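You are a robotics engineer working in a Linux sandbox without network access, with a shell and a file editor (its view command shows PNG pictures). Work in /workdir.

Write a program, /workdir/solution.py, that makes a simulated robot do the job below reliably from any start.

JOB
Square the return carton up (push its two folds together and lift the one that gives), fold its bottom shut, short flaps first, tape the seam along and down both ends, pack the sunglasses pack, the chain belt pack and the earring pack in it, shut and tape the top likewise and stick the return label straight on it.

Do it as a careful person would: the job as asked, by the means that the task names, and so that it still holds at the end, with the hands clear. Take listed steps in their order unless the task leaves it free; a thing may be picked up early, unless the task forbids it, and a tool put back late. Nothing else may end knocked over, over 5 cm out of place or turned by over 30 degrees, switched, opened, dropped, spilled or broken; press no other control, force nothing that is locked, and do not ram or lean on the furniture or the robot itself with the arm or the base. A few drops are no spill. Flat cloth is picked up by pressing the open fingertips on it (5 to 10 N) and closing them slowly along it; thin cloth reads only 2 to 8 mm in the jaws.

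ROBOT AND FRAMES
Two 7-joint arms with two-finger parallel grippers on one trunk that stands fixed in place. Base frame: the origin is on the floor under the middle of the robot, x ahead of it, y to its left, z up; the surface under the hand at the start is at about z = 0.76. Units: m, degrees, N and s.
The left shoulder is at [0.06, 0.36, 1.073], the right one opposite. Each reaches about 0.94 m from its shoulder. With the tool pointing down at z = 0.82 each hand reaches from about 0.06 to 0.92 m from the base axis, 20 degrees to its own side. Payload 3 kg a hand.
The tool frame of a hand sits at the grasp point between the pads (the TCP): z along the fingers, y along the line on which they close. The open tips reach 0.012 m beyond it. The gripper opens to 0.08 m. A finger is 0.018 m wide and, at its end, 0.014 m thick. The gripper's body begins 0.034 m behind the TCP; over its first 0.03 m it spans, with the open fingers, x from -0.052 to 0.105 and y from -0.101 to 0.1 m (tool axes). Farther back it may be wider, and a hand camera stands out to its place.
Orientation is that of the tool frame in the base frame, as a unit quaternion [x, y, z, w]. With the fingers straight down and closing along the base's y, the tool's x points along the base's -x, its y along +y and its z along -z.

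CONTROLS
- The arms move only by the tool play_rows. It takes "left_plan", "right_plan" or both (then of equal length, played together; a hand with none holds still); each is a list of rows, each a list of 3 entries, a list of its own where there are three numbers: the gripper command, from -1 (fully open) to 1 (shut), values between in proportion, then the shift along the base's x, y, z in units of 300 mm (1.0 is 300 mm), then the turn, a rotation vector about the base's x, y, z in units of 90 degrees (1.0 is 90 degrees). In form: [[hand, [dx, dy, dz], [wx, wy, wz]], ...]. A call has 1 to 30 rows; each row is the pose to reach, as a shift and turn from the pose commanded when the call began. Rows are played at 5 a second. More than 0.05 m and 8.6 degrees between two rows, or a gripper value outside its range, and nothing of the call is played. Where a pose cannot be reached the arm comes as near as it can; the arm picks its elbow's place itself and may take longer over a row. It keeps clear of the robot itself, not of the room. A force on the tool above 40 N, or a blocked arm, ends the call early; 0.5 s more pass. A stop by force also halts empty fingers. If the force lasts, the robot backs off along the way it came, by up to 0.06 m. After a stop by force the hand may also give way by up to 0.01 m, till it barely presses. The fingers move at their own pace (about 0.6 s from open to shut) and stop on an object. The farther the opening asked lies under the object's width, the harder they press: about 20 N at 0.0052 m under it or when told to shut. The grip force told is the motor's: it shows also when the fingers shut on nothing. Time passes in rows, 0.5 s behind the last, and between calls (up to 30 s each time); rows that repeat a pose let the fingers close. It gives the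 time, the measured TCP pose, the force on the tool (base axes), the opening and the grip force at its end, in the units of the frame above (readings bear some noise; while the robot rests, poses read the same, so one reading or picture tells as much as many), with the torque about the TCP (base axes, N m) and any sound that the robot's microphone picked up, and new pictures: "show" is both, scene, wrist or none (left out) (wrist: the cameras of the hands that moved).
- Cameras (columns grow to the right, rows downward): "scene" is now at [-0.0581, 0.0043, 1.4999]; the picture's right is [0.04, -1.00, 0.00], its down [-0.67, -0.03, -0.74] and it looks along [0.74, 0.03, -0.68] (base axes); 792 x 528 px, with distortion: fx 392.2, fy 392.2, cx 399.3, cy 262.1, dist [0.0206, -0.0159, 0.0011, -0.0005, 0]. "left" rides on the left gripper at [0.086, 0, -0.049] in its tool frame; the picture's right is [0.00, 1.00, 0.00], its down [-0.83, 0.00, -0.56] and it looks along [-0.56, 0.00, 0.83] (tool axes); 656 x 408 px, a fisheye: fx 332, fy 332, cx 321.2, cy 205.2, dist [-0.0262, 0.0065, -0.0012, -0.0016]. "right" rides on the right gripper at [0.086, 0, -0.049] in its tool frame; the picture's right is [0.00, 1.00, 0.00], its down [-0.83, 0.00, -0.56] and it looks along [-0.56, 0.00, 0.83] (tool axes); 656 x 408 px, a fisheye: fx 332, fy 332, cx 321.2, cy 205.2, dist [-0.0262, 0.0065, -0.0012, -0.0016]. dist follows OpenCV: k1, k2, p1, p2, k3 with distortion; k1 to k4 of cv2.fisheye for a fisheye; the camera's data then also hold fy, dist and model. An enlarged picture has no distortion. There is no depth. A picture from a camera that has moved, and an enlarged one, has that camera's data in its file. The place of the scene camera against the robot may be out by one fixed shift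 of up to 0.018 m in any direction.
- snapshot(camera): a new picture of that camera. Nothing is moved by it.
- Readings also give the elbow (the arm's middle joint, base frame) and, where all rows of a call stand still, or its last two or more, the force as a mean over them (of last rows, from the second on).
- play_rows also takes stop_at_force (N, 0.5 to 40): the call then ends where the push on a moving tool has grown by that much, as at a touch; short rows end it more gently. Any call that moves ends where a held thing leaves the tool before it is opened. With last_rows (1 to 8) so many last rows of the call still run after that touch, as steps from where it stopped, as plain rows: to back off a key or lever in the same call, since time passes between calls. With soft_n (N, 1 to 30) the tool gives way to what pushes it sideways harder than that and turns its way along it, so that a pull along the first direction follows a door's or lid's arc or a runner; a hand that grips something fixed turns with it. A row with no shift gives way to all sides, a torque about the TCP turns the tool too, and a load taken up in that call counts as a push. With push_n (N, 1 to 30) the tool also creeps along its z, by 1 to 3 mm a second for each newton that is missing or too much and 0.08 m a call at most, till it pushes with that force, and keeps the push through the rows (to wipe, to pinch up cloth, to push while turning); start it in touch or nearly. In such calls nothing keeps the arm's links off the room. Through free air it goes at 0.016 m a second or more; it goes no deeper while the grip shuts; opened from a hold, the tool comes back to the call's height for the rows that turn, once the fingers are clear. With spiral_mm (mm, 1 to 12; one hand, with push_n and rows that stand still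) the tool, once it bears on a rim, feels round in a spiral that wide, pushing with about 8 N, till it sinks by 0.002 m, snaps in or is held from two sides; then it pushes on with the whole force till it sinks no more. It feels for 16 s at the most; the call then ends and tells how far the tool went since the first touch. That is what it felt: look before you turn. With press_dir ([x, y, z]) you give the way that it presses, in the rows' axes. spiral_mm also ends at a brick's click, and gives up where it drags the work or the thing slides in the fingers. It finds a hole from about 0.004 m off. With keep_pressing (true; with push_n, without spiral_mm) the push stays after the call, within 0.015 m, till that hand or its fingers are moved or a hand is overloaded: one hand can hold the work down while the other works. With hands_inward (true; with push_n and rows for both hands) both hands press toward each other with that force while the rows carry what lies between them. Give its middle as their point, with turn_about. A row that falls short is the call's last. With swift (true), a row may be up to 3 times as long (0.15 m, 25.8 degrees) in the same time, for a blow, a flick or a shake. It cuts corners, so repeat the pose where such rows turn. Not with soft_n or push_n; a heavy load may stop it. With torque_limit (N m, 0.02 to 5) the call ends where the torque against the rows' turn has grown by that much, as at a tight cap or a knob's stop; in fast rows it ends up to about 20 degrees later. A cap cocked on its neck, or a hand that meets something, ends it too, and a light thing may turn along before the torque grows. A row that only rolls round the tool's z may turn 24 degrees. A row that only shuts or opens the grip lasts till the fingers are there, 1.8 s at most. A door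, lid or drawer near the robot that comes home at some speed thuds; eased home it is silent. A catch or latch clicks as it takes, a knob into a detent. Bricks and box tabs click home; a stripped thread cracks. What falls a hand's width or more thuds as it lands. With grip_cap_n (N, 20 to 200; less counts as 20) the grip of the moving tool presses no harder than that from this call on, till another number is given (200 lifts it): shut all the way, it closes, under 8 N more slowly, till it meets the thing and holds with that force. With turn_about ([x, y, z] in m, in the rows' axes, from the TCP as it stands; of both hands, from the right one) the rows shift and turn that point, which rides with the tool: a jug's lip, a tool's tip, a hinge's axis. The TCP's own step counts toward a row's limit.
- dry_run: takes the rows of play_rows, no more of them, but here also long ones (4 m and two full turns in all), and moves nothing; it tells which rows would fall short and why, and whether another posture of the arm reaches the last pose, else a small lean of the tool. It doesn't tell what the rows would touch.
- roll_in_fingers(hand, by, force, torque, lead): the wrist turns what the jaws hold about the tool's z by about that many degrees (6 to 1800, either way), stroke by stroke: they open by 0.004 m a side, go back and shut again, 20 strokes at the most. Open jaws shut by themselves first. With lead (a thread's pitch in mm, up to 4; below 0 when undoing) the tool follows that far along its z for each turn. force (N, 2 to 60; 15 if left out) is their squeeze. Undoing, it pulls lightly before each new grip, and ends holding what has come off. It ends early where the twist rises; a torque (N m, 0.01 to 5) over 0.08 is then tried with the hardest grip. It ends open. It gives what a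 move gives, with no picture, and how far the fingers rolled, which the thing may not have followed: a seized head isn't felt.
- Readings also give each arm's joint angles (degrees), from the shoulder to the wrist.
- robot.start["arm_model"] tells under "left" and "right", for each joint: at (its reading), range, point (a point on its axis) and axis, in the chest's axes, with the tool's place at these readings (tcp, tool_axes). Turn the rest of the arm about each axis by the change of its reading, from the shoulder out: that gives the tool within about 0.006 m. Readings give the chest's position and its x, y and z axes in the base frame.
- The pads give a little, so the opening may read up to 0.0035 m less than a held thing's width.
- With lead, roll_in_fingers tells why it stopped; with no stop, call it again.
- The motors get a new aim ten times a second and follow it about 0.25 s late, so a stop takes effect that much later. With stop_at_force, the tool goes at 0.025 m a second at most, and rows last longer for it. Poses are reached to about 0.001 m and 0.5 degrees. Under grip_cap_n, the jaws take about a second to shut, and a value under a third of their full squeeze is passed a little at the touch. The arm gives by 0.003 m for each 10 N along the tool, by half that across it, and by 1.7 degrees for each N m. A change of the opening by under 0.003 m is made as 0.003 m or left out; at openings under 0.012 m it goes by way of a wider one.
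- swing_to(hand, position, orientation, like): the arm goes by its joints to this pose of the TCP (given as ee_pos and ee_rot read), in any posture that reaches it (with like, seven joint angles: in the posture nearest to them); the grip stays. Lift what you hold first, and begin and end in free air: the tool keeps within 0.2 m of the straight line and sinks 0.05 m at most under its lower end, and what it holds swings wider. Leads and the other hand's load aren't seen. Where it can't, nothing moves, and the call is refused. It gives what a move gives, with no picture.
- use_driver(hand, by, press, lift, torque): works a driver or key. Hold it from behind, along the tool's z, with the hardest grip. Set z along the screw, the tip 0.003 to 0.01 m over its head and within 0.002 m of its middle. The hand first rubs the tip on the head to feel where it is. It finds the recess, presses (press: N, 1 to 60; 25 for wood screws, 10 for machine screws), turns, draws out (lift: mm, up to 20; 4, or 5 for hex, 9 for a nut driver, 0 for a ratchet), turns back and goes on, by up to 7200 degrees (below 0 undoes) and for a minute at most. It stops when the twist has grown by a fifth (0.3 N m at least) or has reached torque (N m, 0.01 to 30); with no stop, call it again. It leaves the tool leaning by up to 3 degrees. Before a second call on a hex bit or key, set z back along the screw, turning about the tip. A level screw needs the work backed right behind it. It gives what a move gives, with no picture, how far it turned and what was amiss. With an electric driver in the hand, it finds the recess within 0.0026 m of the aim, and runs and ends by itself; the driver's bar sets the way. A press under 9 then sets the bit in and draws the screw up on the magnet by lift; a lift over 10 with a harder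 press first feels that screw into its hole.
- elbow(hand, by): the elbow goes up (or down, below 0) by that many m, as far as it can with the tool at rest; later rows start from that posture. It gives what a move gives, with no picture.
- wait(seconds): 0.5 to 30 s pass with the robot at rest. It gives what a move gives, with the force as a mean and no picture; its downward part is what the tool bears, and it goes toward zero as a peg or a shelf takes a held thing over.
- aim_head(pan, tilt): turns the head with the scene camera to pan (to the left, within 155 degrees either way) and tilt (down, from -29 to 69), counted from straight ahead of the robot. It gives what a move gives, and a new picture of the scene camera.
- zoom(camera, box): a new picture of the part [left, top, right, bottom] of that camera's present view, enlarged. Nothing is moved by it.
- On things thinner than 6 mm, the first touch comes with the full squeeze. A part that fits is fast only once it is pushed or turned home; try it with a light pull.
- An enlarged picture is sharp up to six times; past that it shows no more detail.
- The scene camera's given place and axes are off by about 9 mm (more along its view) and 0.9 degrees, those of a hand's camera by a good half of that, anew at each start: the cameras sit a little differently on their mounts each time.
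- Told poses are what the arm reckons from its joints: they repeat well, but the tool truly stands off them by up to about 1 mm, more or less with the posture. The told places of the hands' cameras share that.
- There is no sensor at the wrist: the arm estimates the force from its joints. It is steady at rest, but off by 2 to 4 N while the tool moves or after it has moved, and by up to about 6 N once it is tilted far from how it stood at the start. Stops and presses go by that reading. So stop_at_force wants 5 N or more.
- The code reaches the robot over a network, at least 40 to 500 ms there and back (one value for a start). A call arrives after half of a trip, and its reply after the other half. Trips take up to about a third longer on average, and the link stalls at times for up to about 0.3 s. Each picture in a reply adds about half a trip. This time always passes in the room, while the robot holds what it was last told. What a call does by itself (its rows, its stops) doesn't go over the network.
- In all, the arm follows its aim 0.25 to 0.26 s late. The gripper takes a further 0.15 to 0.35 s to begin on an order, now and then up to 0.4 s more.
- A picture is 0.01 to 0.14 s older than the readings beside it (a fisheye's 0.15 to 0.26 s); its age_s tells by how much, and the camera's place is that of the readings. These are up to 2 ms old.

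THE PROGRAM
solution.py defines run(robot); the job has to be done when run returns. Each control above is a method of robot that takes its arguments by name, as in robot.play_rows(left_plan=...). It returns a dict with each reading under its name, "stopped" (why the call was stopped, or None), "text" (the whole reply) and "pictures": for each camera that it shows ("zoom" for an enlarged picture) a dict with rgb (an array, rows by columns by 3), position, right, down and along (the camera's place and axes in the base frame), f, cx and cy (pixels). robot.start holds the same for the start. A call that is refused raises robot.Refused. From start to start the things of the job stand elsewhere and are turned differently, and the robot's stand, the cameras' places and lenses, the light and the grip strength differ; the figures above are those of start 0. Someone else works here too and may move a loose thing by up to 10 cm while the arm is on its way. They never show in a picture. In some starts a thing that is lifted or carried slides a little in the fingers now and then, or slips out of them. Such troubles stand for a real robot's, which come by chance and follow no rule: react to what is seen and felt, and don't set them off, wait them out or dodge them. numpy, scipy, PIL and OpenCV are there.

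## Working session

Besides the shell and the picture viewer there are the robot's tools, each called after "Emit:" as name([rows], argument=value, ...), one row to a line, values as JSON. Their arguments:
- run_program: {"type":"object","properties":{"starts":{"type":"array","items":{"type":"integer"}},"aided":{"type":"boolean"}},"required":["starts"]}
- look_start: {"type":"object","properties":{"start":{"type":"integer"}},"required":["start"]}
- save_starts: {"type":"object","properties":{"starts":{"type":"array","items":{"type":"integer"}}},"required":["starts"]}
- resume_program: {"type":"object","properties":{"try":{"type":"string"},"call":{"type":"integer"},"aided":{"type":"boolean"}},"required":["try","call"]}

Start 0 reads:
time: 0.0
left_ee_pos: [0.4633, 0.2363, 1.0928]
left_ee_rot: [0.0, 1.0, 0.0, 0.0]
left_ft_force: [0.0, 0.0, 0.0]
left_ft_torque: [0.0, 0.0, 0.0]
left_opening: 0.08
left_gripper_force: 0.1
left_joint angles: [7.3, -23.2, 9.0, 139.2, 3.9, 63.7, 13.8]
left_elbow: [0.009, 0.3541, 1.396]
right_ee_pos: [0.5882, -0.1848, 1.0572]
right_ee_rot: [0.001, 1.0, 0.0, 0.0]
right_ft_force: [0.0, 0.0, 0.0]
right_ft_torque: [0.0, 0.0, 0.0]
right_opening: 0.08
right_gripper_force: 0.1
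right_joint angles: [13.8, 2.3, 4.6, 117.9, -0.2, 59.9, 18.6]
right_elbow: [0.1499, -0.3311, 1.3852]
chest position: [-0.0001, 0.0, 1.073]
chest axes: [[1.0, -0.0002, 0.0], [0.0002, 1.0, 0.0], [0.0, 0.0, 1.0]]
head pan, tilt: [2.3, 42.5]
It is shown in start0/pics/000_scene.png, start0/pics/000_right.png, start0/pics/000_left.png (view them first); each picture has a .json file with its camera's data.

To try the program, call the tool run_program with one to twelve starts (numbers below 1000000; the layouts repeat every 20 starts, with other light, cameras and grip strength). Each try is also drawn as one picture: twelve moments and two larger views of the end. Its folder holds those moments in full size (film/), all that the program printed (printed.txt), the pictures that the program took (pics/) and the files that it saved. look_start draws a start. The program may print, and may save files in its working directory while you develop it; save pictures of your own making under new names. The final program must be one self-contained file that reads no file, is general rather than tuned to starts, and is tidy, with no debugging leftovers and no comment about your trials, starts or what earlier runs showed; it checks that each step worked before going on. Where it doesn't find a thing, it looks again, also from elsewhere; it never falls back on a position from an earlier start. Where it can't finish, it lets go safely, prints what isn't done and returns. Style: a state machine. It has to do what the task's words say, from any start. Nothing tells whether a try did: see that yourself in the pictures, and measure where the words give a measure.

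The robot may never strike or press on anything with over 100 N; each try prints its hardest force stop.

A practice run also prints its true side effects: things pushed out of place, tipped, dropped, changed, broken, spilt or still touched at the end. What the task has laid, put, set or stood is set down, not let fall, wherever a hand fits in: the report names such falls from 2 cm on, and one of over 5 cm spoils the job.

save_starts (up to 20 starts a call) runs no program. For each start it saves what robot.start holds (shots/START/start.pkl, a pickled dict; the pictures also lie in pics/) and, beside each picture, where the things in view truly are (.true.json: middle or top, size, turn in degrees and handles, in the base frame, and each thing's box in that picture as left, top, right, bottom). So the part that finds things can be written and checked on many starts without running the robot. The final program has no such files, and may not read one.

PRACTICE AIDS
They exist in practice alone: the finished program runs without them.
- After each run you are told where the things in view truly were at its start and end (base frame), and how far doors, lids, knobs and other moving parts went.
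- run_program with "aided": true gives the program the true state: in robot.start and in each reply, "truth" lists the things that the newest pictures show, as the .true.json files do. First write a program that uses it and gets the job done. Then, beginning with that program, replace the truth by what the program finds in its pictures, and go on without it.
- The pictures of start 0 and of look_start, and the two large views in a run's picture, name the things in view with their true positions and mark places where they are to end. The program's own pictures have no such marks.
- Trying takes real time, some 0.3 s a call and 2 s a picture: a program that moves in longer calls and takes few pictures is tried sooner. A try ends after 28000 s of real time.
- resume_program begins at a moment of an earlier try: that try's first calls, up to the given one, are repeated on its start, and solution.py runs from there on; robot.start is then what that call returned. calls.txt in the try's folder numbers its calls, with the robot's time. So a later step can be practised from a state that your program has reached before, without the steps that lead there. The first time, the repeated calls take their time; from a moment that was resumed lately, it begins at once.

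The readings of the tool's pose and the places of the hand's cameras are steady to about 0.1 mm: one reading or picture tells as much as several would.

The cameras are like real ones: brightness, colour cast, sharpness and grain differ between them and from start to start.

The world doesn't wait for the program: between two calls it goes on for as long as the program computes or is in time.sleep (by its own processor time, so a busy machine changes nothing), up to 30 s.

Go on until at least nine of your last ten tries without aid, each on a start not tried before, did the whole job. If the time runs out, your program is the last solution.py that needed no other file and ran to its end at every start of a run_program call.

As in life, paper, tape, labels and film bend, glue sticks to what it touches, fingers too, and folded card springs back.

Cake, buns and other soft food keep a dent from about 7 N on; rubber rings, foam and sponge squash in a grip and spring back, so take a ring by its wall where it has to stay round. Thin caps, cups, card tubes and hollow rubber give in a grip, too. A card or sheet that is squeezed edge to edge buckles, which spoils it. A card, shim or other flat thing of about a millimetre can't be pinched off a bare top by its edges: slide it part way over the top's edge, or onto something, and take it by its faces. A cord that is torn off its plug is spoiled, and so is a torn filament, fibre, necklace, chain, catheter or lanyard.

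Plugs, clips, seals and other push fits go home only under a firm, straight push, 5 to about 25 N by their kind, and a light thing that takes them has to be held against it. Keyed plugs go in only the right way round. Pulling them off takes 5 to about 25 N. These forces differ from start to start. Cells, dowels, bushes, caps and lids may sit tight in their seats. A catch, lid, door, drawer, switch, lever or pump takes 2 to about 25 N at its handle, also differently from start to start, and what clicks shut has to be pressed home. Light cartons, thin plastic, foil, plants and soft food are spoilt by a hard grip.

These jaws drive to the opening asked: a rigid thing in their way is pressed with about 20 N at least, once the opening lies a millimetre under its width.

```bash
cd /workdir; ls -laR . | head -50; cat start0/pics/*.json; nproc; free -g; python3 -V
```

```text
.:
total 16
drwxr-xr-x  4 agent agent 4096 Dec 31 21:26 .
drwxr-xr-x 22 root  root  4096 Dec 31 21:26 ..
drwxr-xr-x  2 agent agent 4096 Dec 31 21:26 pics
drwxr-xr-x  3 agent agent 4096 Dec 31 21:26 start0

./pics:
total 8
drwxr-xr-x 2 agent agent 4096 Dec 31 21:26 .
drwxr-xr-x 4 agent agent 4096 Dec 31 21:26 ..

./start0:
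total 12
drwxr-xr-x 3 agent agent 4096 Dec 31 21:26 .
drwxr-xr-x 4 agent agent 4096 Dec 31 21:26 ..
drwxr-xr-x 2 agent agent 4096 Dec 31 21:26 pics

./start0/pics:
total 1388
drwxr-xr-x 2 agent agent   4096 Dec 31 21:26 .
drwxr-xr-x 3 agent agent   4096 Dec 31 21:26 ..
-rw-r--r-- 1 agent agent    274 Jan  1  1970 000_left.json
-rw-r--r-- 1 agent agent 382282 Jan  1  1970 000_left.png
-rw-r--r-- 1 agent agent    275 Jan  1  1970 000_right.json
-rw-r--r-- 1 agent agent 432065 Jan  1  1970 000_right.png
-rw-r--r-- 1 agent agent    277 Jan  1  1970 000_scene.json
-rw-r--r-- 1 agent agent 580444 Jan  1  1970 000_scene.png
{"position": [0.3774, 0.2363, 1.142], "right": [0.0007, 1.0, -0.0006], "down": [0.8269, -0.0003, 0.5623], "along": [0.5623, -0.0009, -0.8269], "f": 332.0, "cx": 321.2, "cy": 205.2, "fy": 332.0, "dist": [-0.0262, 0.0065, -0.0012, -0.0016], "model": "fisheye", "age_s": 0.211}{"position": [0.5025, -0.1846, 1.1058], "right": [0.0011, 1.0, -0.0004], "down": [0.8269, -0.0007, 0.5623], "along": [0.5623, -0.001, -0.8269], "f": 332.0, "cx": 321.2, "cy": 205.2, "fy": 332.0, "dist": [-0.0262, 0.0065, -0.0012, -0.0016], "model": "fisheye", "age_s": 0.229}{"position": [-0.0581, 0.0043, 1.4999], "right": [0.0404, -0.9992, 0.0], "down": [-0.6747, -0.0273, -0.7376], "along": [0.737, 0.0298, -0.6752], "f": 392.2, "cx": 399.3, "cy": 262.1, "fy": 392.2, "dist": [0.0206, -0.0159, 0.0011, -0.0005, 0], "model": "radial", "age_s": 0.092}2
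               total        used        free      shared  buff/cache   available
Mem:               3           0           3           0           0           3
Swap:              0           0           0
Python 3.13.15
```

View /workdir/start0/pics/000_scene.png

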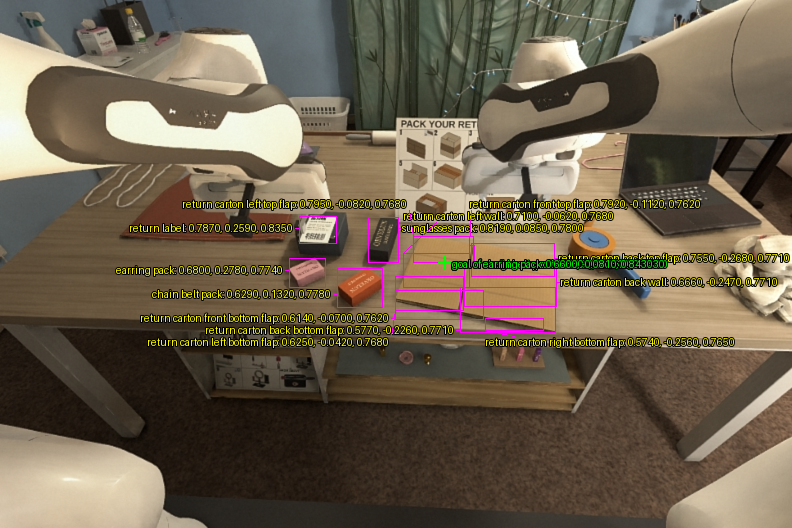

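View /workdir/start0/pics/000_left.png

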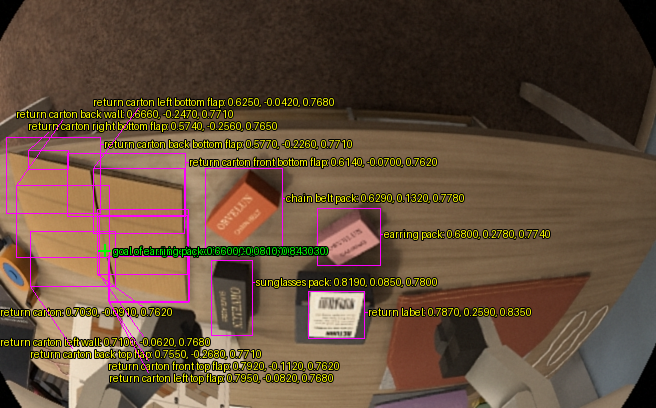

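View /workdir/start0/pics/000_right.png

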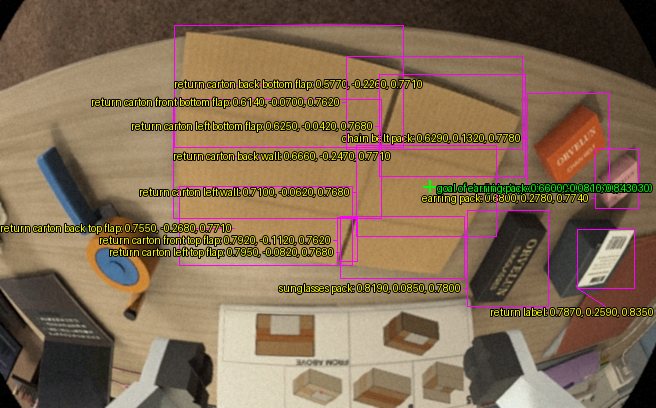

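Emit:
save_starts(starts=[0,1,2,3,4,5,6,7,8,9,10,11,12,13,14,15,16,17,18,19])

```text
shots/0: start.pkl, pics/000_scene.true.json, pics/000_right.true.json, pics/000_left.true.json
shots/1: start.pkl, pics/000_scene.true.json, pics/000_right.true.json, pics/000_left.true.json
shots/2: start.pkl, pics/000_scene.true.json, pics/000_right.true.json, pics/000_left.true.json
shots/3: start.pkl, pics/000_scene.true.json, pics/000_right.true.json, pics/000_left.true.json
shots/4: start.pkl, pics/000_scene.true.json, pics/000_right.true.json, pics/000_left.true.json
shots/5: start.pkl, pics/000_scene.true.json, pics/000_right.true.json, pics/000_left.true.json
shots/6: start.pkl, pics/000_scene.true.json, pics/000_right.true.json, pics/000_left.true.json
shots/7: start.pkl, pics/000_scene.true.json, pics/000_right.true.json, pics/000_left.true.json
shots/8: start.pkl, pics/000_scene.true.json, pics/000_right.true.json, pics/000_left.true.json
shots/9: start.pkl, pics/000_scene.true.json, pics/000_right.true.json, pics/000_left.true.json
shots/10: start.pkl, pics/000_scene.true.json, pics/000_right.true.json, pics/000_left.true.json
shots/11: start.pkl, pics/000_scene.true.json, pics/000_right.true.json, pics/000_left.true.json
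shots/12: start.pkl, pics/000_scene.true.json, pics/000_right.true.json, pics/000_left.true.json
shots/13: start.pkl, pics/000_scene.true.json, pics/000_right.true.json, pics/000_left.true.json
shots/14: start.pkl, pics/000_scene.true.json, pics/000_right.true.json, pics/000_left.true.json
shots/15: start.pkl, pics/000_scene.true.json, pics/000_right.true.json, pics/000_left.true.json
shots/16: start.pkl, pics/000_scene.true.json, pics/000_right.true.json, pics/000_left.true.json
shots/17: start.pkl, pics/000_scene.true.json, pics/000_right.true.json, pics/000_left.true.json
shots/18: start.pkl, pics/000_scene.true.json, pics/000_right.true.json, pics/000_left.true.json
shots/19: start.pkl, pics/000_scene.true.json, pics/000_right.true.json, pics/000_left.true.json
```

```bash
cd /workdir; ls -la shots/0 shots/0/pics; cat shots/0/pics/000_scene.true.json; echo; python3 -c "
import pickle
d=pickle.load(open('shots/0/start.pkl','rb'))
for k,v in d.items():
    if k=='pictures':
        for c,p in v.items(): print(c,{a:(b if a!='rgb' else b.shape) for a,b in p.items()})
    else: print(k,':',v)
"; pip list 2>/dev/null
```

```text
shots/0:
total 2812
drwxr-xr-x  3 agent agent    4096 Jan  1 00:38 .
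drwxr-xr-x 22 agent agent    4096 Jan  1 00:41 ..
drwxr-xr-x  2 agent agent    4096 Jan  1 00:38 pics
-rw-r--r--  1 agent agent 2865428 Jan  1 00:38 start.pkl

shots/0/pics:
total 1368
drwxr-xr-x 2 agent agent   4096 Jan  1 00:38 .
drwxr-xr-x 3 agent agent   4096 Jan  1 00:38 ..
-rw-r--r-- 1 agent agent    274 Jan  1  1970 000_left.json
-rw-r--r-- 1 agent agent 362633 Jan  1  1970 000_left.png
-rw-r--r-- 1 agent agent   3240 Jan  1  1970 000_left.true.json
-rw-r--r-- 1 agent agent    275 Jan  1  1970 000_right.json
-rw-r--r-- 1 agent agent 429135 Jan  1  1970 000_right.png
-rw-r--r-- 1 agent agent   3187 Jan  1  1970 000_right.true.json
-rw-r--r-- 1 agent agent    277 Jan  1  1970 000_scene.json
-rw-r--r-- 1 agent agent 572321 Jan  1  1970 000_scene.png
-rw-r--r-- 1 agent agent   3221 Jan  1  1970 000_scene.true.json
{"time_s": 0.0, "things": [{"name": "return carton", "centre": [0.703, -0.091, 0.762], "size": [0.22, 0.101, 0.004], "yaw": -103.0, "tilt": 0, "foot_top_z": [0.76, 0.763]}, {"name": "sunglasses pack", "centre": [0.819, 0.085, 0.78], "size": [0.055, 0.15, 0.04], "yaw": -98.0, "tilt": 0, "foot_top_z": [0.76, 0.8], "box": [368, 217, 398, 262]}, {"name": "return carton inside", "top": [0.66, -0.081, 0.843], "size": [0.208, 0.148], "yaw": -103.0}, {"name": "chain belt pack", "centre": [0.629, 0.132, 0.778], "size": [0.056, 0.095, 0.036], "yaw": 46.0, "tilt": 0, "foot_top_z": [0.76, 0.796], "box": [337, 268, 382, 307]}, {"name": "earring pack", "centre": [0.68, 0.278, 0.774], "size": [0.052, 0.075, 0.028], "yaw": 38.0, "tilt": 0, "foot_top_z": [0.76, 0.788], "box": [289, 258, 325, 287]}, {"name": "return label", "centre": [0.787, 0.259, 0.835], "size": [0.076, 0.114, 0.0], "yaw": -93.0, "tilt": 0, "foot_top_z": [0.834, 0.836], "box": [299, 216, 336, 243]}, {"name":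 "return carton back bottom flap", "centre": [0.577, -0.226, 0.771], "handles": [[0.538, -0.253, 0.771]], "moves": "turns", "axis": [-0.23, -0.97, 0.0], "pivot": [0.617, -0.235, 0.771], "now": 0.0, "shut_open": [90.0, 0.0], "box": [460, 287, 555, 332]}, {"name": "return carton right bottom flap", "centre": [0.574, -0.256, 0.765], "handles": [[0.549, -0.224, 0.764]], "moves": "turns", "axis": [0.23, 0.97, -0.03], "pivot": [0.614, -0.265, 0.765], "now": -0.0, "shut_open": [90.0, 0.0], "box": [485, 318, 543, 330]}, {"name": "return carton back wall", "centre": [0.666, -0.247, 0.771], "moves": "turns", "axis": [-0.97, 0.23, 0.0], "pivot": [0.641, -0.354, 0.769], "now": 178.0, "shut_open": [90.0, 0.0], "box": [464, 261, 556, 306]}, {"name": "return carton front bottom flap", "centre": [0.614, -0.07, 0.762], "handles": [[0.591, -0.028, 0.762]], "moves": "turns", "axis": [0.23, 0.97, 0.0], "pivot": [0.654, -0.08, 0.762], "now": 0.0, "shut_open": [90.0, 0.0], "box": [395, 290, 483, 319]}, {"name": "return carton left bottom flap", "centre": [0.625, -0.042, 0.768], "handles": [[0.588, -0.059, 0.769]], "moves": "turns", "axis": [-0.23, -0.97, 0.03], "pivot": [0.664, -0.051, 0.768], "now": 0.0, "shut_open": [90.0, 0.0], "box": [395, 276, 463, 310]}, {"name": "return carton left wall", "centre": [0.71, -0.062, 0.768], "moves": "turns", "axis": [-0.97, 0.23, 0.0], "pivot": [0.692, -0.14, 0.769], "now": 2.0, "shut_open": [90.0, 0.0], "box": [403, 253, 469, 287]}, {"name": "return carton back top flap", "centre": [0.755, -0.268, 0.771], "handles": [[0.787, -0.275, 0.771]], "moves": "turns", "axis": [0.23, 0.97, 0.0], "pivot": [0.716, -0.259, 0.771], "now": 0.0, "shut_open": [90.0, 0.0], "box": [471, 243, 554, 276]}, {"name": "return carton front top flap", "centre": [0.792, -0.112, 0.762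], "handles": [[0.823, -0.12, 0.762]], "moves": "turns", "axis": [-0.23, -0.97, 0.0], "pivot": [0.752, -0.103, 0.762], "now": 0.0, "shut_open": [90.0, 0.0], "box": [469, 245, 474, 262]}, {"name": "return carton left top flap", "centre": [0.795, -0.082, 0.768], "handles": [[0.826, -0.09, 0.768]], "moves": "turns", "axis": [0.23, 0.97, -0.03], "pivot": [0.755, -0.073, 0.768], "now": 0.0, "shut_open": [90.0, 0.0], "box": [413, 236, 473, 262]}]}
stopped : None
text : time: 0.0
left_ee_pos: [0.4633, 0.2363, 1.0928]
left_ee_rot: [0.0, 1.0, 0.0, 0.0]
left_ft_force: [0.0, 0.0, 0.0]
left_ft_torque: [0.0, 0.0, 0.0]
left_opening: 0.08
left_gripper_force: 0.1
left_joint angles: [7.3, -23.2, 9.0, 139.2, 3.9, 63.7, 13.8]
left_elbow: [0.009, 0.3541, 1.396]
right_ee_pos: [0.5882, -0.1848, 1.0572]
right_ee_rot: [0.001, 1.0, 0.0, 0.0]
right_ft_force: [0.0, 0.0, 0.0]
right_ft_torque: [0.0, 0.0, 0.0]
right_opening: 0.08
right_gripper_force: 0.1
right_joint angles: [13.8, 2.3, 4.6, 117.9, -0.2, 59.9, 18.6]
right_elbow: [0.1499, -0.3311, 1.3852]
chest position: [-0.0001, 0.0, 1.073]
chest axes: [[1.0, -0.0002, 0.0], [0.0002, 1.0, 0.0], [0.0, 0.0, 1.0]]
head pan, tilt: [2.3, 42.5]
time : 0.0
left_ee_pos : [0.4633, 0.2363, 1.0928]
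left_ee_rot : [0.0, 1.0, 0.0, 0.0]
left_ft_force : [0.0, 0.0, 0.0]
left_ft_torque : [0.0, 0.0, 0.0]
left_opening : 0.08
left_gripper_force : 0.1
left_joint angles : [7.3, -23.2, 9.0, 139.2, 3.9, 63.7, 13.8]
left_elbow : [0.009, 0.3541, 1.396]
right_ee_pos : [0.5882, -0.1848, 1.0572]
right_ee_rot : [0.001, 1.0, 0.0, 0.0]
right_ft_force : [0.0, 0.0, 0.0]
right_ft_torque : [0.0, 0.0, 0.0]
right_opening : 0.08
right_gripper_force : 0.1
right_joint angles : [13.8, 2.3, 4.6, 117.9, -0.2, 59.9, 18.6]
right_elbow : [0.1499, -0.3311, 1.3852]
chest position : [-0.0001, 0.0, 1.073]
chest axes : [[1.0, -0.0002, 0.0], [0.0002, 1.0, 0.0], [0.0, 0.0, 1.0]]
head pan, tilt : [2.3, 42.5]
scene {'position': array([-0.0581,  0.0043,  1.4999]), 'right': array([ 0.0404, -0.9992,  0.    ]), 'down': array([-0.6747, -0.0273, -0.7376]), 'along': array([ 0.737 ,  0.0298, -0.6752]), 'f': 392.2, 'cx': 399.3, 'cy': 262.1, 'fy': 392.2, 'dist': array([ 0.0206, -0.0159,  0.0011, -0.0005,  0.    ]), 'model': 'radial', 'age_s': 0.092, 'rgb': (528, 792, 3)}
right {'position': array([ 0.5025, -0.1846,  1.1058]), 'right': array([ 1.1e-03,  1.0e+00, -4.0e-04]), 'down': array([ 8.269e-01, -7.000e-04,  5.623e-01]), 'along': array([ 0.5623, -0.001 , -0.8269]), 'f': 332.0, 'cx': 321.2, 'cy': 205.2, 'fy': 332.0, 'dist': array([-0.0262,  0.0065, -0.0012, -0.0016]), 'model': 'fisheye', 'age_s': 0.229, 'rgb': (408, 656, 3)}
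left {'position': array([0.3774, 0.2363, 1.142 ]), 'right': array([ 7.e-04,  1.e+00, -6.e-04]), 'down': array([ 8.269e-01, -3.000e-04,  5.623e-01]), 'along': array([ 0.5623, -0.0009, -0.8269]), 'f': 332.0, 'cx': 321.2, 'cy': 205.2, 'fy': 332.0, 'dist': array([-0.0262,  0.0065, -0.0012, -0.0016]), 'model': 'fisheye', 'age_s': 0.211, 'rgb': (408, 656, 3)}
arm_model : {'left': {'at': [7.28, -23.2, 8.96, 139.23, 3.91, 63.75, 13.76], 'range': [[-164.0, 164.0], [-99.0, 99.0], [-164.0, 164.0], [6.0, 174.0], [-164.0, 164.0], [-33.0, 179.0], [-209.0, 119.0]], 'point': [[0.06, 0.36, 0.0], [0.06, 0.36, 0.0], [-0.0635, 0.3758, 0.2905], [0.0092, 0.3535, 0.3226], [0.3777, 0.2572, 0.2266], [0.3777, 0.2572, 0.2266], [0.4632, 0.2362, 0.1196]], 'axis': [[0.0, 0.0, -1.0], [0.1268, 0.9919, 0.0], [0.3907, -0.0499, -0.9192], [0.2673, 0.9617, 0.0614], [-0.8711, 0.2139, 0.4421], [0.2386, 0.9711, 0.0002], [-0.0002, -0.0001, 1.0]], 'slides': [False, False, False, False, False, False, False], 'tcp': [0.4632, 0.2363, 0.0196], 'tool_axes': [[-1.0, 0.0007, -0.0002], [0.0007, 1.0, 0.0001], [0.0002, 0.0001, -1.0]]}, 'right': {'at': [13.78, 2.28, 4.62, 117.85, -0.21, 59.87, 18.59], 'range': [[-164.0, 164.0], [-99.0, 99.0], [-164.0, 164.0], [6.0, 174.0], [-164.0, 164.0], [-33.0, 179.0], [-209.0, 119.0]], 'point': [[0.06, -0.36, 0.0], [0.06, -0.36, 0.0], [0.0722, -0.357, 0.3158], [0.1504, -0.331, 0.3125], [0.5047, -0.2127, 0.1911], [0.5047, -0.2127, 0.1911], [0.5882, -0.1848, 0.0841]], 'axis': [[0.0, 0.0, 1.0], [-0.2382, 0.9712, 0.0], [0.0386, 0.0095, 0.9992], [-0.3156, 0.9489, 0.0032], [0.8202, 0.2745, -0.5019], [-0.3174, 0.9483, 0.0001], [0.0, 0.0001, -1.0]], 'slides': [False, False, False, False, False, False, False], 'tcp': [0.5882, -0.1848, -0.0159], 'tool_axes': [[-1.0, 0.0014, 0.0], [0.0014, 1.0, 0.0001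], [0.0, 0.0001, -1.0]]}}
```

```bash
cd /workdir; python3 -c "
from PIL import Image
for g in range(5):
    W=Image.new('RGB',(1584,1056))
    for i in range(4):
        im=Image.open(f'shots/{g*4+i}/pics/000_scene.png')
        W.paste(im,((i%2)*792,(i//2)*528))
    W.save(f'pics/sc{g}.png')
"
python3 - <<'E'
import json
for s in range(20):
    print('==',s)
    seen={}
    for c in ['scene','left','right']:
        for t in json.load(open(f'shots/{s}/pics/000_{c}.true.json'))['things']:
            seen.setdefault(t['name'],t)
    for n,t in seen.items():
        if 'flap' in n or 'wall' in n: continue
        print('  ',n,t.get('centre',t.get('top')),t['size'],t['yaw'],t.get('foot_top_z'))
E
python3 -c "
import importlib
for m in ['numpy','scipy','PIL','cv2','matplotlib','mujoco','numba','sklearn','torch','skimage']:
    try: print(m, importlib.import_module(m).__version__)
    except Exception as e: print(m,'no')
"; which gcc g++ cc
```

```text
== 0
   return carton [0.703, -0.091, 0.762] [0.22, 0.101, 0.004] -103.0 [0.76, 0.763]
   sunglasses pack [0.819, 0.085, 0.78] [0.055, 0.15, 0.04] -98.0 [0.76, 0.8]
   return carton inside [0.66, -0.081, 0.843] [0.208, 0.148] -103.0 None
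   chain belt pack [0.629, 0.132, 0.778] [0.056, 0.095, 0.036] 46.0 [0.76, 0.796]
   earring pack [0.68, 0.278, 0.774] [0.052, 0.075, 0.028] 38.0 [0.76, 0.788]
   return label [0.787, 0.259, 0.835] [0.076, 0.114, 0.0] -93.0 [0.834, 0.836]
== 1
   return carton [0.624, -0.085, 0.762] [0.22, 0.101, 0.004] -96.0 [0.76, 0.763]
   sunglasses pack [0.677, 0.113, 0.78] [0.055, 0.15, 0.04] -74.0 [0.76, 0.8]
   return carton inside [0.58, -0.081, 0.843] [0.208, 0.148] -96.0 None
   chain belt pack [0.511, 0.087, 0.778] [0.056, 0.095, 0.036] -94.0 [0.76, 0.796]
   earring pack [0.581, 0.265, 0.774] [0.052, 0.075, 0.028] -17.0 [0.76, 0.788]
   return label [0.696, 0.246, 0.835] [0.076, 0.114, 0.0] -89.0 [0.834, 0.836]
   label feeder [0.722, 0.247, 0.797] [0.12, 0.118, 0.075] -89.0 [0.76, 0.835]
== 2
   return carton [0.653, -0.116, 0.762] [0.22, 0.101, 0.004] -99.0 [0.76, 0.763]
   sunglasses pack [0.77, 0.119, 0.78] [0.055, 0.15, 0.04] -98.0 [0.76, 0.8]
   return carton inside [0.609, -0.109, 0.843] [0.208, 0.148] -99.0 None
   chain belt pack [0.533, 0.151, 0.778] [0.056, 0.095, 0.036] -52.0 [0.76, 0.796]
   earring pack [0.599, 0.269, 0.774] [0.052, 0.075, 0.028] 178.0 [0.76, 0.788]
   return label [0.744, 0.247, 0.835] [0.076, 0.114, 0.0] -97.0 [0.834, 0.836]
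   blue tape gun [0.713, -0.51, 0.789] [0.307, 0.125, 0.058] 10.0 [0.76, 0.818]
== 3
   return carton [0.442, -0.144, 0.762] [0.22, 0.101, 0.004] -64.0 [0.76, 0.763]
   sunglasses pack [0.594, 0.143, 0.78] [0.055, 0.15, 0.04] -82.0 [0.76, 0.8]
   return carton inside [0.401, -0.164, 0.843] [0.208, 0.148] -64.0 None
   chain belt pack [0.424, 0.124, 0.778] [0.056, 0.095, 0.036] -62.0 [0.76, 0.796]
   earring pack [0.441, 0.248, 0.774] [0.052, 0.075, 0.028] 60.0 [0.76, 0.788]
   return label [0.579, 0.279, 0.835] [0.076, 0.114, 0.0] -97.0 [0.834, 0.836]
   label feeder [0.605, 0.276, 0.797] [0.12, 0.118, 0.075] -97.0 [0.76, 0.835]
   leaflet [0.82, -0.15, 0.893] [0.42, 0.193, 0.265] -90.0 [0.76, 1.025]
== 4
   return carton [0.576, -0.169, 0.762] [0.22, 0.101, 0.004] -93.0 [0.76, 0.763]
   sunglasses pack [0.717, 0.073, 0.78] [0.055, 0.15, 0.04] -89.0 [0.76, 0.8]
   return carton inside [0.531, -0.167, 0.843] [0.208, 0.148] -93.0 None
   chain belt pack [0.533, 0.075, 0.778] [0.056, 0.095, 0.036] 137.0 [0.76, 0.796]
   earring pack [0.537, 0.192, 0.774] [0.052, 0.075, 0.028] -92.0 [0.76, 0.788]
   return label [0.673, 0.253, 0.835] [0.076, 0.114, 0.0] -119.0 [0.834, 0.836]
   blue tape gun [0.654, -0.563, 0.789] [0.307, 0.125, 0.058] 19.0 [0.76, 0.818]
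== 5
   return carton [0.513, -0.127, 0.762] [0.22, 0.101, 0.004] -77.0 [0.76, 0.763]
   sunglasses pack [0.629, 0.102, 0.78] [0.055, 0.15, 0.04] -91.0 [0.76, 0.8]
   return carton inside [0.469, -0.137, 0.843] [0.208, 0.148] -77.0 None
   chain belt pack [0.461, 0.123, 0.778] [0.056, 0.095, 0.036] 66.0 [0.76, 0.796]
   earring pack [0.536, 0.237, 0.774] [0.052, 0.075, 0.028] -143.0 [0.76, 0.788]
   return label [0.644, 0.253, 0.835] [0.076, 0.114, 0.0] -82.0 [0.834, 0.836]
   label feeder [0.67, 0.257, 0.797] [0.12, 0.118, 0.075] -82.0 [0.76, 0.835]
   blue tape gun [0.611, -0.505, 0.789] [0.307, 0.125, 0.058] 7.0 [0.76, 0.818]
== 6
   return carton [0.529, -0.203, 0.762] [0.22, 0.101, 0.004] -75.0 [0.76, 0.763]
   sunglasses pack [0.646, 0.076, 0.78] [0.055, 0.15, 0.04] -102.0 [0.76, 0.8]
   return carton inside [0.486, -0.215, 0.843] [0.208, 0.148] -75.0 None
   chain belt pack [0.488, 0.101, 0.778] [0.056, 0.095, 0.036] -109.0 [0.76, 0.796]
   earring pack [0.486, 0.229, 0.774] [0.052, 0.075, 0.028] -125.0 [0.76, 0.788]
   return label [0.609, 0.231, 0.835] [0.076, 0.114, 0.0] -79.0 [0.834, 0.836]
   label feeder [0.635, 0.236, 0.797] [0.12, 0.118, 0.075] -79.0 [0.76, 0.835]
   leaflet [0.87, -0.2, 0.893] [0.42, 0.193, 0.265] -90.0 [0.76, 1.025]
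== 7
   return carton [0.594, -0.145, 0.762] [0.22, 0.101, 0.004] -69.0 [0.76, 0.763]
   sunglasses pack [0.723, 0.139, 0.78] [0.055, 0.15, 0.04] -76.0 [0.76, 0.8]
   return carton inside [0.552, -0.16, 0.843] [0.208, 0.148] -69.0 None
   chain belt pack [0.49, 0.11, 0.778] [0.056, 0.095, 0.036] 39.0 [0.76, 0.796]
   earring pack [0.508, 0.247, 0.774] [0.052, 0.075, 0.028] -11.0 [0.76, 0.788]
   return label [0.693, 0.291, 0.835] [0.076, 0.114, 0.0] -93.0 [0.834, 0.836]
   label feeder [0.719, 0.29, 0.797] [0.12, 0.118, 0.075] -93.0 [0.76, 0.835]
   leaflet [0.92, -0.15, 0.893] [0.42, 0.193, 0.265] -90.0 [0.76, 1.025]
== 8
   return carton [0.498, -0.232, 0.762] [0.22, 0.101, 0.004] -82.0 [0.76, 0.763]
   sunglasses pack [0.635, 0.013, 0.78] [0.055, 0.15, 0.04] -90.0 [0.76, 0.8]
   return carton inside [0.454, -0.239, 0.843] [0.208, 0.148] -82.0 None
   chain belt pack [0.464, -0.014, 0.778] [0.056, 0.095, 0.036] 67.0 [0.76, 0.796]
   earring pack [0.49, 0.107, 0.774] [0.052, 0.075, 0.028] -24.0 [0.76, 0.788]
   return label [0.647, 0.143, 0.835] [0.076, 0.114, 0.0] -83.0 [0.834, 0.836]
   label feeder [0.673, 0.146, 0.797] [0.12, 0.118, 0.075] -83.0 [0.76, 0.835]
   blue tape gun [0.605, -0.604, 0.789] [0.307, 0.125, 0.058] 9.0 [0.76, 0.818]
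== 9
   return carton [0.541, -0.143, 0.762] [0.22, 0.101, 0.004] -69.0 [0.76, 0.763]
   sunglasses pack [0.667, 0.047, 0.78] [0.055, 0.15, 0.04] -92.0 [0.76, 0.8]
   return carton inside [0.499, -0.159, 0.843] [0.208, 0.148] -69.0 None
   chain belt pack [0.481, 0.062, 0.778] [0.056, 0.095, 0.036] 174.0 [0.76, 0.796]
   earring pack [0.546, 0.17, 0.774] [0.052, 0.075, 0.028] -179.0 [0.76, 0.788]
   return label [0.653, 0.196, 0.835] [0.076, 0.114, 0.0] -88.0 [0.834, 0.836]
   label feeder [0.679, 0.197, 0.797] [0.12, 0.118, 0.075] -88.0 [0.76, 0.835]
   blue tape gun [0.601, -0.55, 0.789] [0.307, 0.125, 0.058] 12.0 [0.76, 0.818]
== 10
   return carton [0.649, -0.139, 0.762] [0.22, 0.101, 0.004] -68.0 [0.76, 0.763]
   sunglasses pack [0.823, 0.135, 0.78] [0.055, 0.15, 0.04] -97.0 [0.76, 0.8]
   return carton inside [0.608, -0.156, 0.843] [0.208, 0.148] -68.0 None
   chain belt pack [0.646, 0.092, 0.778] [0.056, 0.095, 0.036] 60.0 [0.76, 0.796]
   earring pack [0.599, 0.2, 0.774] [0.052, 0.075, 0.028] 110.0 [0.76, 0.788]
   return label [0.798, 0.265, 0.835] [0.076, 0.114, 0.0] -94.0 [0.834, 0.836]
   label feeder [0.824, 0.264, 0.797] [0.12, 0.118, 0.075] -94.0 [0.76, 0.835]
== 11
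   return carton [0.595, -0.192, 0.762] [0.22, 0.101, 0.004] -86.0 [0.76, 0.763]
   sunglasses pack [0.716, -0.011, 0.78] [0.055, 0.15, 0.04] -103.0 [0.76, 0.8]
   return carton inside [0.55, -0.194, 0.843] [0.208, 0.148] -86.0 None
   chain belt pack [0.493, -0.012, 0.778] [0.056, 0.095, 0.036] -3.0 [0.76, 0.796]
   earring pack [0.508, 0.157, 0.774] [0.052, 0.075, 0.028] 1.0 [0.76, 0.788]
   return label [0.699, 0.179, 0.835] [0.076, 0.114, 0.0] -90.0 [0.834, 0.836]
   label feeder [0.725, 0.179, 0.797] [0.12, 0.118, 0.075] -90.0 [0.76, 0.835]
   blue tape gun [0.666, -0.613, 0.789] [0.307, 0.125, 0.058] 12.0 [0.76, 0.818]
== 12
   return carton [0.645, -0.072, 0.762] [0.22, 0.101, 0.004] -67.0 [0.76, 0.763]
   sunglasses pack [0.728, 0.196, 0.78] [0.055, 0.15, 0.04] -98.0 [0.76, 0.8]
   return carton inside [0.604, -0.09, 0.843] [0.208, 0.148] -67.0 None
   chain belt pack [0.572, 0.14, 0.778] [0.056, 0.095, 0.036] -29.0 [0.76, 0.796]
   earring pack [0.583, 0.298, 0.774] [0.052, 0.075, 0.028] -148.0 [0.76, 0.788]
   return label [0.715, 0.327, 0.835] [0.076, 0.114, 0.0] -101.0 [0.834, 0.836]
   label feeder [0.741, 0.322, 0.797] [0.12, 0.118, 0.075] -101.0 [0.76, 0.835]
   blue tape gun [0.697, -0.47, 0.789] [0.307, 0.125, 0.058] 7.0 [0.76, 0.818]
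== 13
   return carton [0.584, -0.11, 0.762] [0.22, 0.101, 0.004] -84.0 [0.76, 0.763]
   sunglasses pack [0.659, 0.131, 0.78] [0.055, 0.15, 0.04] -66.0 [0.76, 0.8]
   return carton inside [0.54, -0.115, 0.843] [0.208, 0.148] -84.0 None
   chain belt pack [0.461, 0.1, 0.778] [0.056, 0.095, 0.036] -126.0 [0.76, 0.796]
   earring pack [0.448, 0.212, 0.774] [0.052, 0.075, 0.028] -75.0 [0.76, 0.788]
   return label [0.639, 0.268, 0.835] [0.076, 0.114, 0.0] -80.0 [0.834, 0.836]
   label feeder [0.665, 0.272, 0.797] [0.12, 0.118, 0.075] -80.0 [0.76, 0.835]
   blue tape gun [0.598, -0.523, 0.789] [0.307, 0.125, 0.058] 14.0 [0.76, 0.818]
   leaflet [0.87, -0.15, 0.893] [0.42, 0.193, 0.265] -90.0 [0.76, 1.025]
== 14
   return carton [0.67, -0.071, 0.762] [0.22, 0.101, 0.004] -82.0 [0.76, 0.763]
   sunglasses pack [0.763, 0.128, 0.78] [0.055, 0.15, 0.04] -102.0 [0.76, 0.8]
   return carton inside [0.626, -0.077, 0.843] [0.208, 0.148] -82.0 None
   chain belt pack [0.528, 0.141, 0.778] [0.056, 0.095, 0.036] 172.0 [0.76, 0.796]
   earring pack [0.637, 0.263, 0.774] [0.052, 0.075, 0.028] 147.0 [0.76, 0.788]
   return label [0.75, 0.259, 0.835] [0.076, 0.114, 0.0] -96.0 [0.834, 0.836]
   label feeder [0.776, 0.256, 0.797] [0.12, 0.118, 0.075] -96.0 [0.76, 0.835]
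== 15
   return carton [0.654, -0.096, 0.762] [0.22, 0.101, 0.004] -97.0 [0.76, 0.763]
   sunglasses pack [0.748, 0.15, 0.78] [0.055, 0.15, 0.04] -85.0 [0.76, 0.8]
   return carton inside [0.61, -0.091, 0.843] [0.208, 0.148] -97.0 None
   chain belt pack [0.568, 0.105, 0.778] [0.056, 0.095, 0.036] -48.0 [0.76, 0.796]
   earring pack [0.603, 0.267, 0.774] [0.052, 0.075, 0.028] 151.0 [0.76, 0.788]
   return label [0.725, 0.289, 0.835] [0.076, 0.114, 0.0] -91.0 [0.834, 0.836]
   label feeder [0.751, 0.289, 0.797] [0.12, 0.118, 0.075] -91.0 [0.76, 0.835]
== 16
   return carton [0.557, -0.178, 0.762] [0.22, 0.101, 0.004] -85.0 [0.76, 0.763]
   sunglasses pack [0.694, 0.037, 0.78] [0.055, 0.15, 0.04] -74.0 [0.76, 0.8]
   return carton inside [0.513, -0.182, 0.843] [0.208, 0.148] -85.0 None
   chain belt pack [0.525, 0.081, 0.778] [0.056, 0.095, 0.036] -123.0 [0.76, 0.796]
   earring pack [0.545, 0.204, 0.774] [0.052, 0.075, 0.028] -160.0 [0.76, 0.788]
   return label [0.701, 0.201, 0.835] [0.076, 0.114, 0.0] -96.0 [0.834, 0.836]
   label feeder [0.727, 0.199, 0.797] [0.12, 0.118, 0.075] -96.0 [0.76, 0.835]
== 17
   return carton [0.674, -0.205, 0.762] [0.22, 0.101, 0.004] -114.0 [0.76, 0.763]
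   sunglasses pack [0.772, -0.005, 0.78] [0.055, 0.15, 0.04] -78.0 [0.76, 0.8]
   return carton inside [0.633, -0.187, 0.843] [0.208, 0.148] -114.0 None
   chain belt pack [0.55, 0.022, 0.778] [0.056, 0.095, 0.036] -93.0 [0.76, 0.796]
   earring pack [0.615, 0.15, 0.774] [0.052, 0.075, 0.028] 40.0 [0.76, 0.788]
   return label [0.741, 0.142, 0.835] [0.076, 0.114, 0.0] -80.0 [0.834, 0.836]
   label feeder [0.767, 0.146, 0.797] [0.12, 0.118, 0.075] -80.0 [0.76, 0.835]
== 18
   return carton [0.597, -0.169, 0.762] [0.22, 0.101, 0.004] -89.0 [0.76, 0.763]
   sunglasses pack [0.684, 0.053, 0.78] [0.055, 0.15, 0.04] -72.0 [0.76, 0.8]
   return carton inside [0.553, -0.17, 0.843] [0.208, 0.148] -89.0 None
   chain belt pack [0.489, 0.098, 0.778] [0.056, 0.095, 0.036] -54.0 [0.76, 0.796]
   earring pack [0.569, 0.205, 0.774] [0.052, 0.075, 0.028] 109.0 [0.76, 0.788]
   return label [0.682, 0.225, 0.835] [0.076, 0.114, 0.0] -77.0 [0.834, 0.836]
   label feeder [0.707, 0.231, 0.797] [0.12, 0.118, 0.075] -77.0 [0.76, 0.835]
== 19
   return carton [0.586, -0.235, 0.762] [0.22, 0.101, 0.004] -74.0 [0.76, 0.763]
   sunglasses pack [0.727, -0.001, 0.78] [0.055, 0.15, 0.04] -84.0 [0.76, 0.8]
   return carton inside [0.543, -0.247, 0.843] [0.208, 0.148] -74.0 None
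   chain belt pack [0.558, -0.011, 0.778] [0.056, 0.095, 0.036] -91.0 [0.76, 0.796]
   earring pack [0.548, 0.161, 0.774] [0.052, 0.075, 0.028] -119.0 [0.76, 0.788]
   return label [0.702, 0.153, 0.835] [0.076, 0.114, 0.0] -89.0 [0.834, 0.836]
   label feeder [0.728, 0.153, 0.797] [0.12, 0.118, 0.075] -89.0 [0.76, 0.835]
   leaflet [0.92, -0.25, 0.893] [0.42, 0.193, 0.265] -90.0 [0.76, 1.025]
numpy 2.3.5
scipy 1.16.1
PIL 12.3.0
cv2 4.12.0
matplotlib no
mujoco 3.10.0
numba no
sklearn no
torch no
skimage nowhich: no gcc in (/usr/local/sbin:/usr/local/bin:/usr/sbin:/usr/bin:/sbin:/bin)
which: no g++ in (/usr/local/sbin:/usr/local/bin:/usr/sbin:/usr/bin:/sbin:/bin)
which: no cc in (/usr/local/sbin:/usr/local/bin:/usr/sbin:/usr/bin:/sbin:/bin)
```

View /workdir/pics/sc0.png

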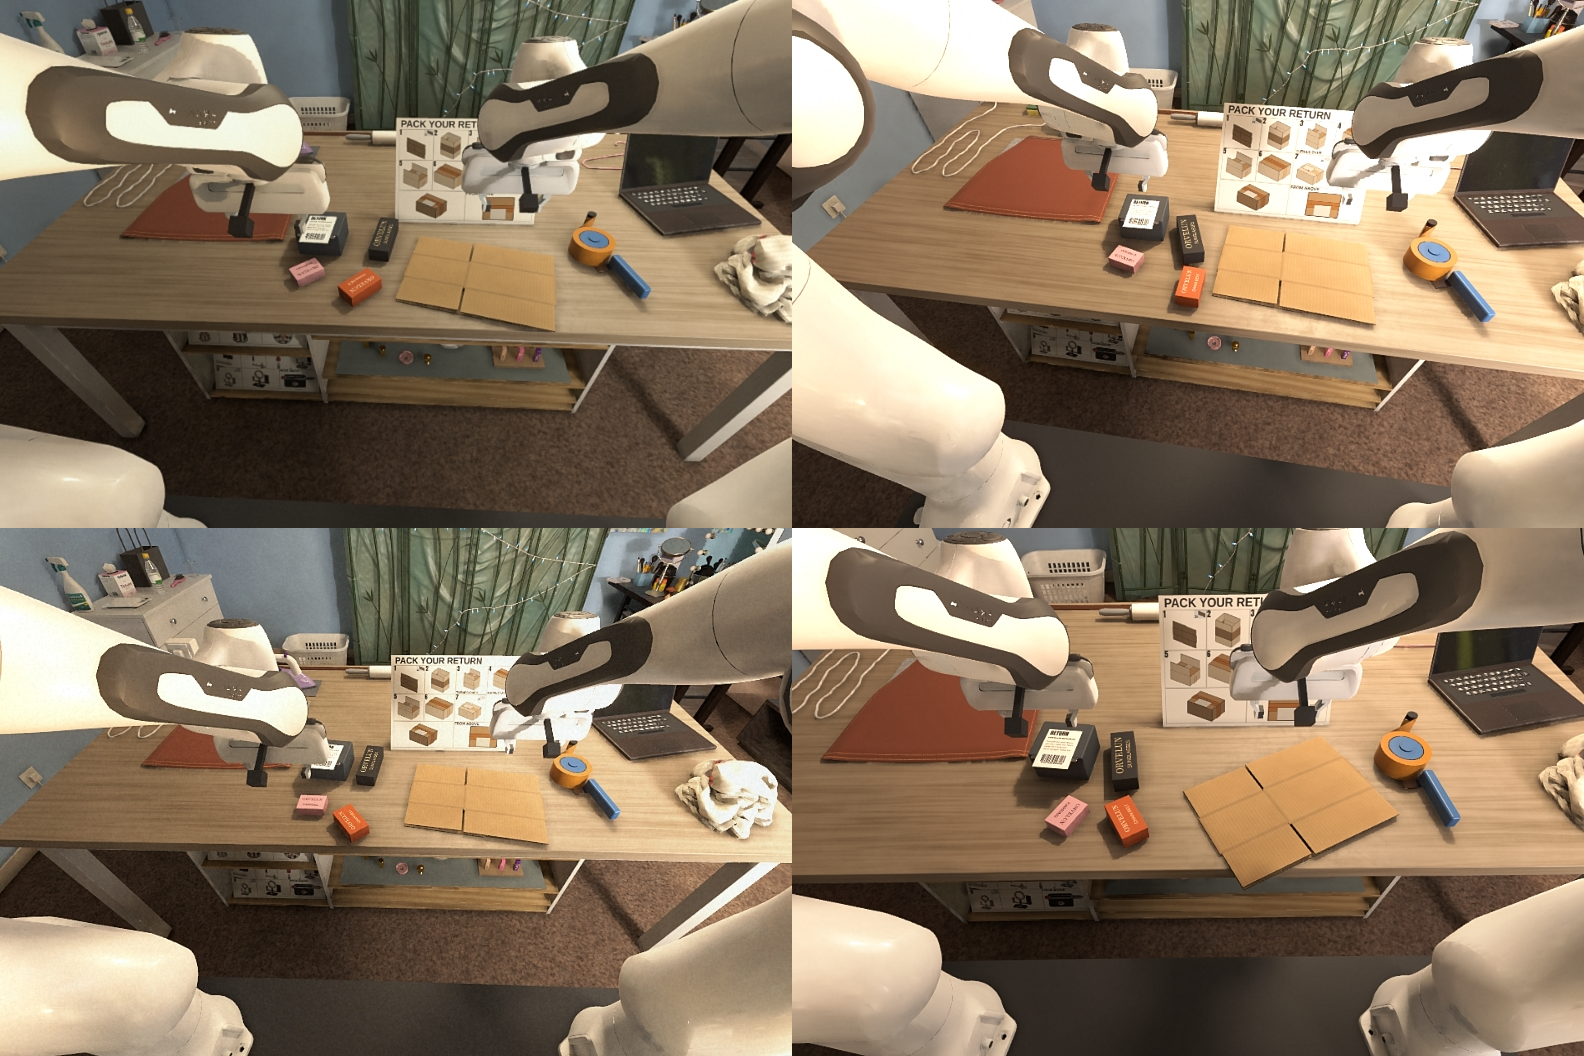

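```bash
cd /workdir; cat > solution.py <<'E'
import numpy as np, json
from PIL import Image
def run(robot):
    print(json.dumps(robot.start.get('truth'))[:200])
    r=robot.swing_to(hand='right',position=[0.35,-0.55,1.15],orientation=[0,1,0,0])
    print(r['text'])
    r=robot.swing_to(hand='left',position=[0.35,0.55,1.15],orientation=[0,1,0,0])
    r=robot.snapshot(camera='scene')
    print(r['text'])
    print(json.dumps(r.get('truth')))
    for b in ([360,60,545,205],[560,170,700,310],[220,180,320,270],[380,195,620,365],[230,190,380,330]):
        r=robot.zoom(camera='scene',box=b)
        print(r['text'], r['pictures']['zoom']['rgb'].shape)
E
```

```text
(no output)
```

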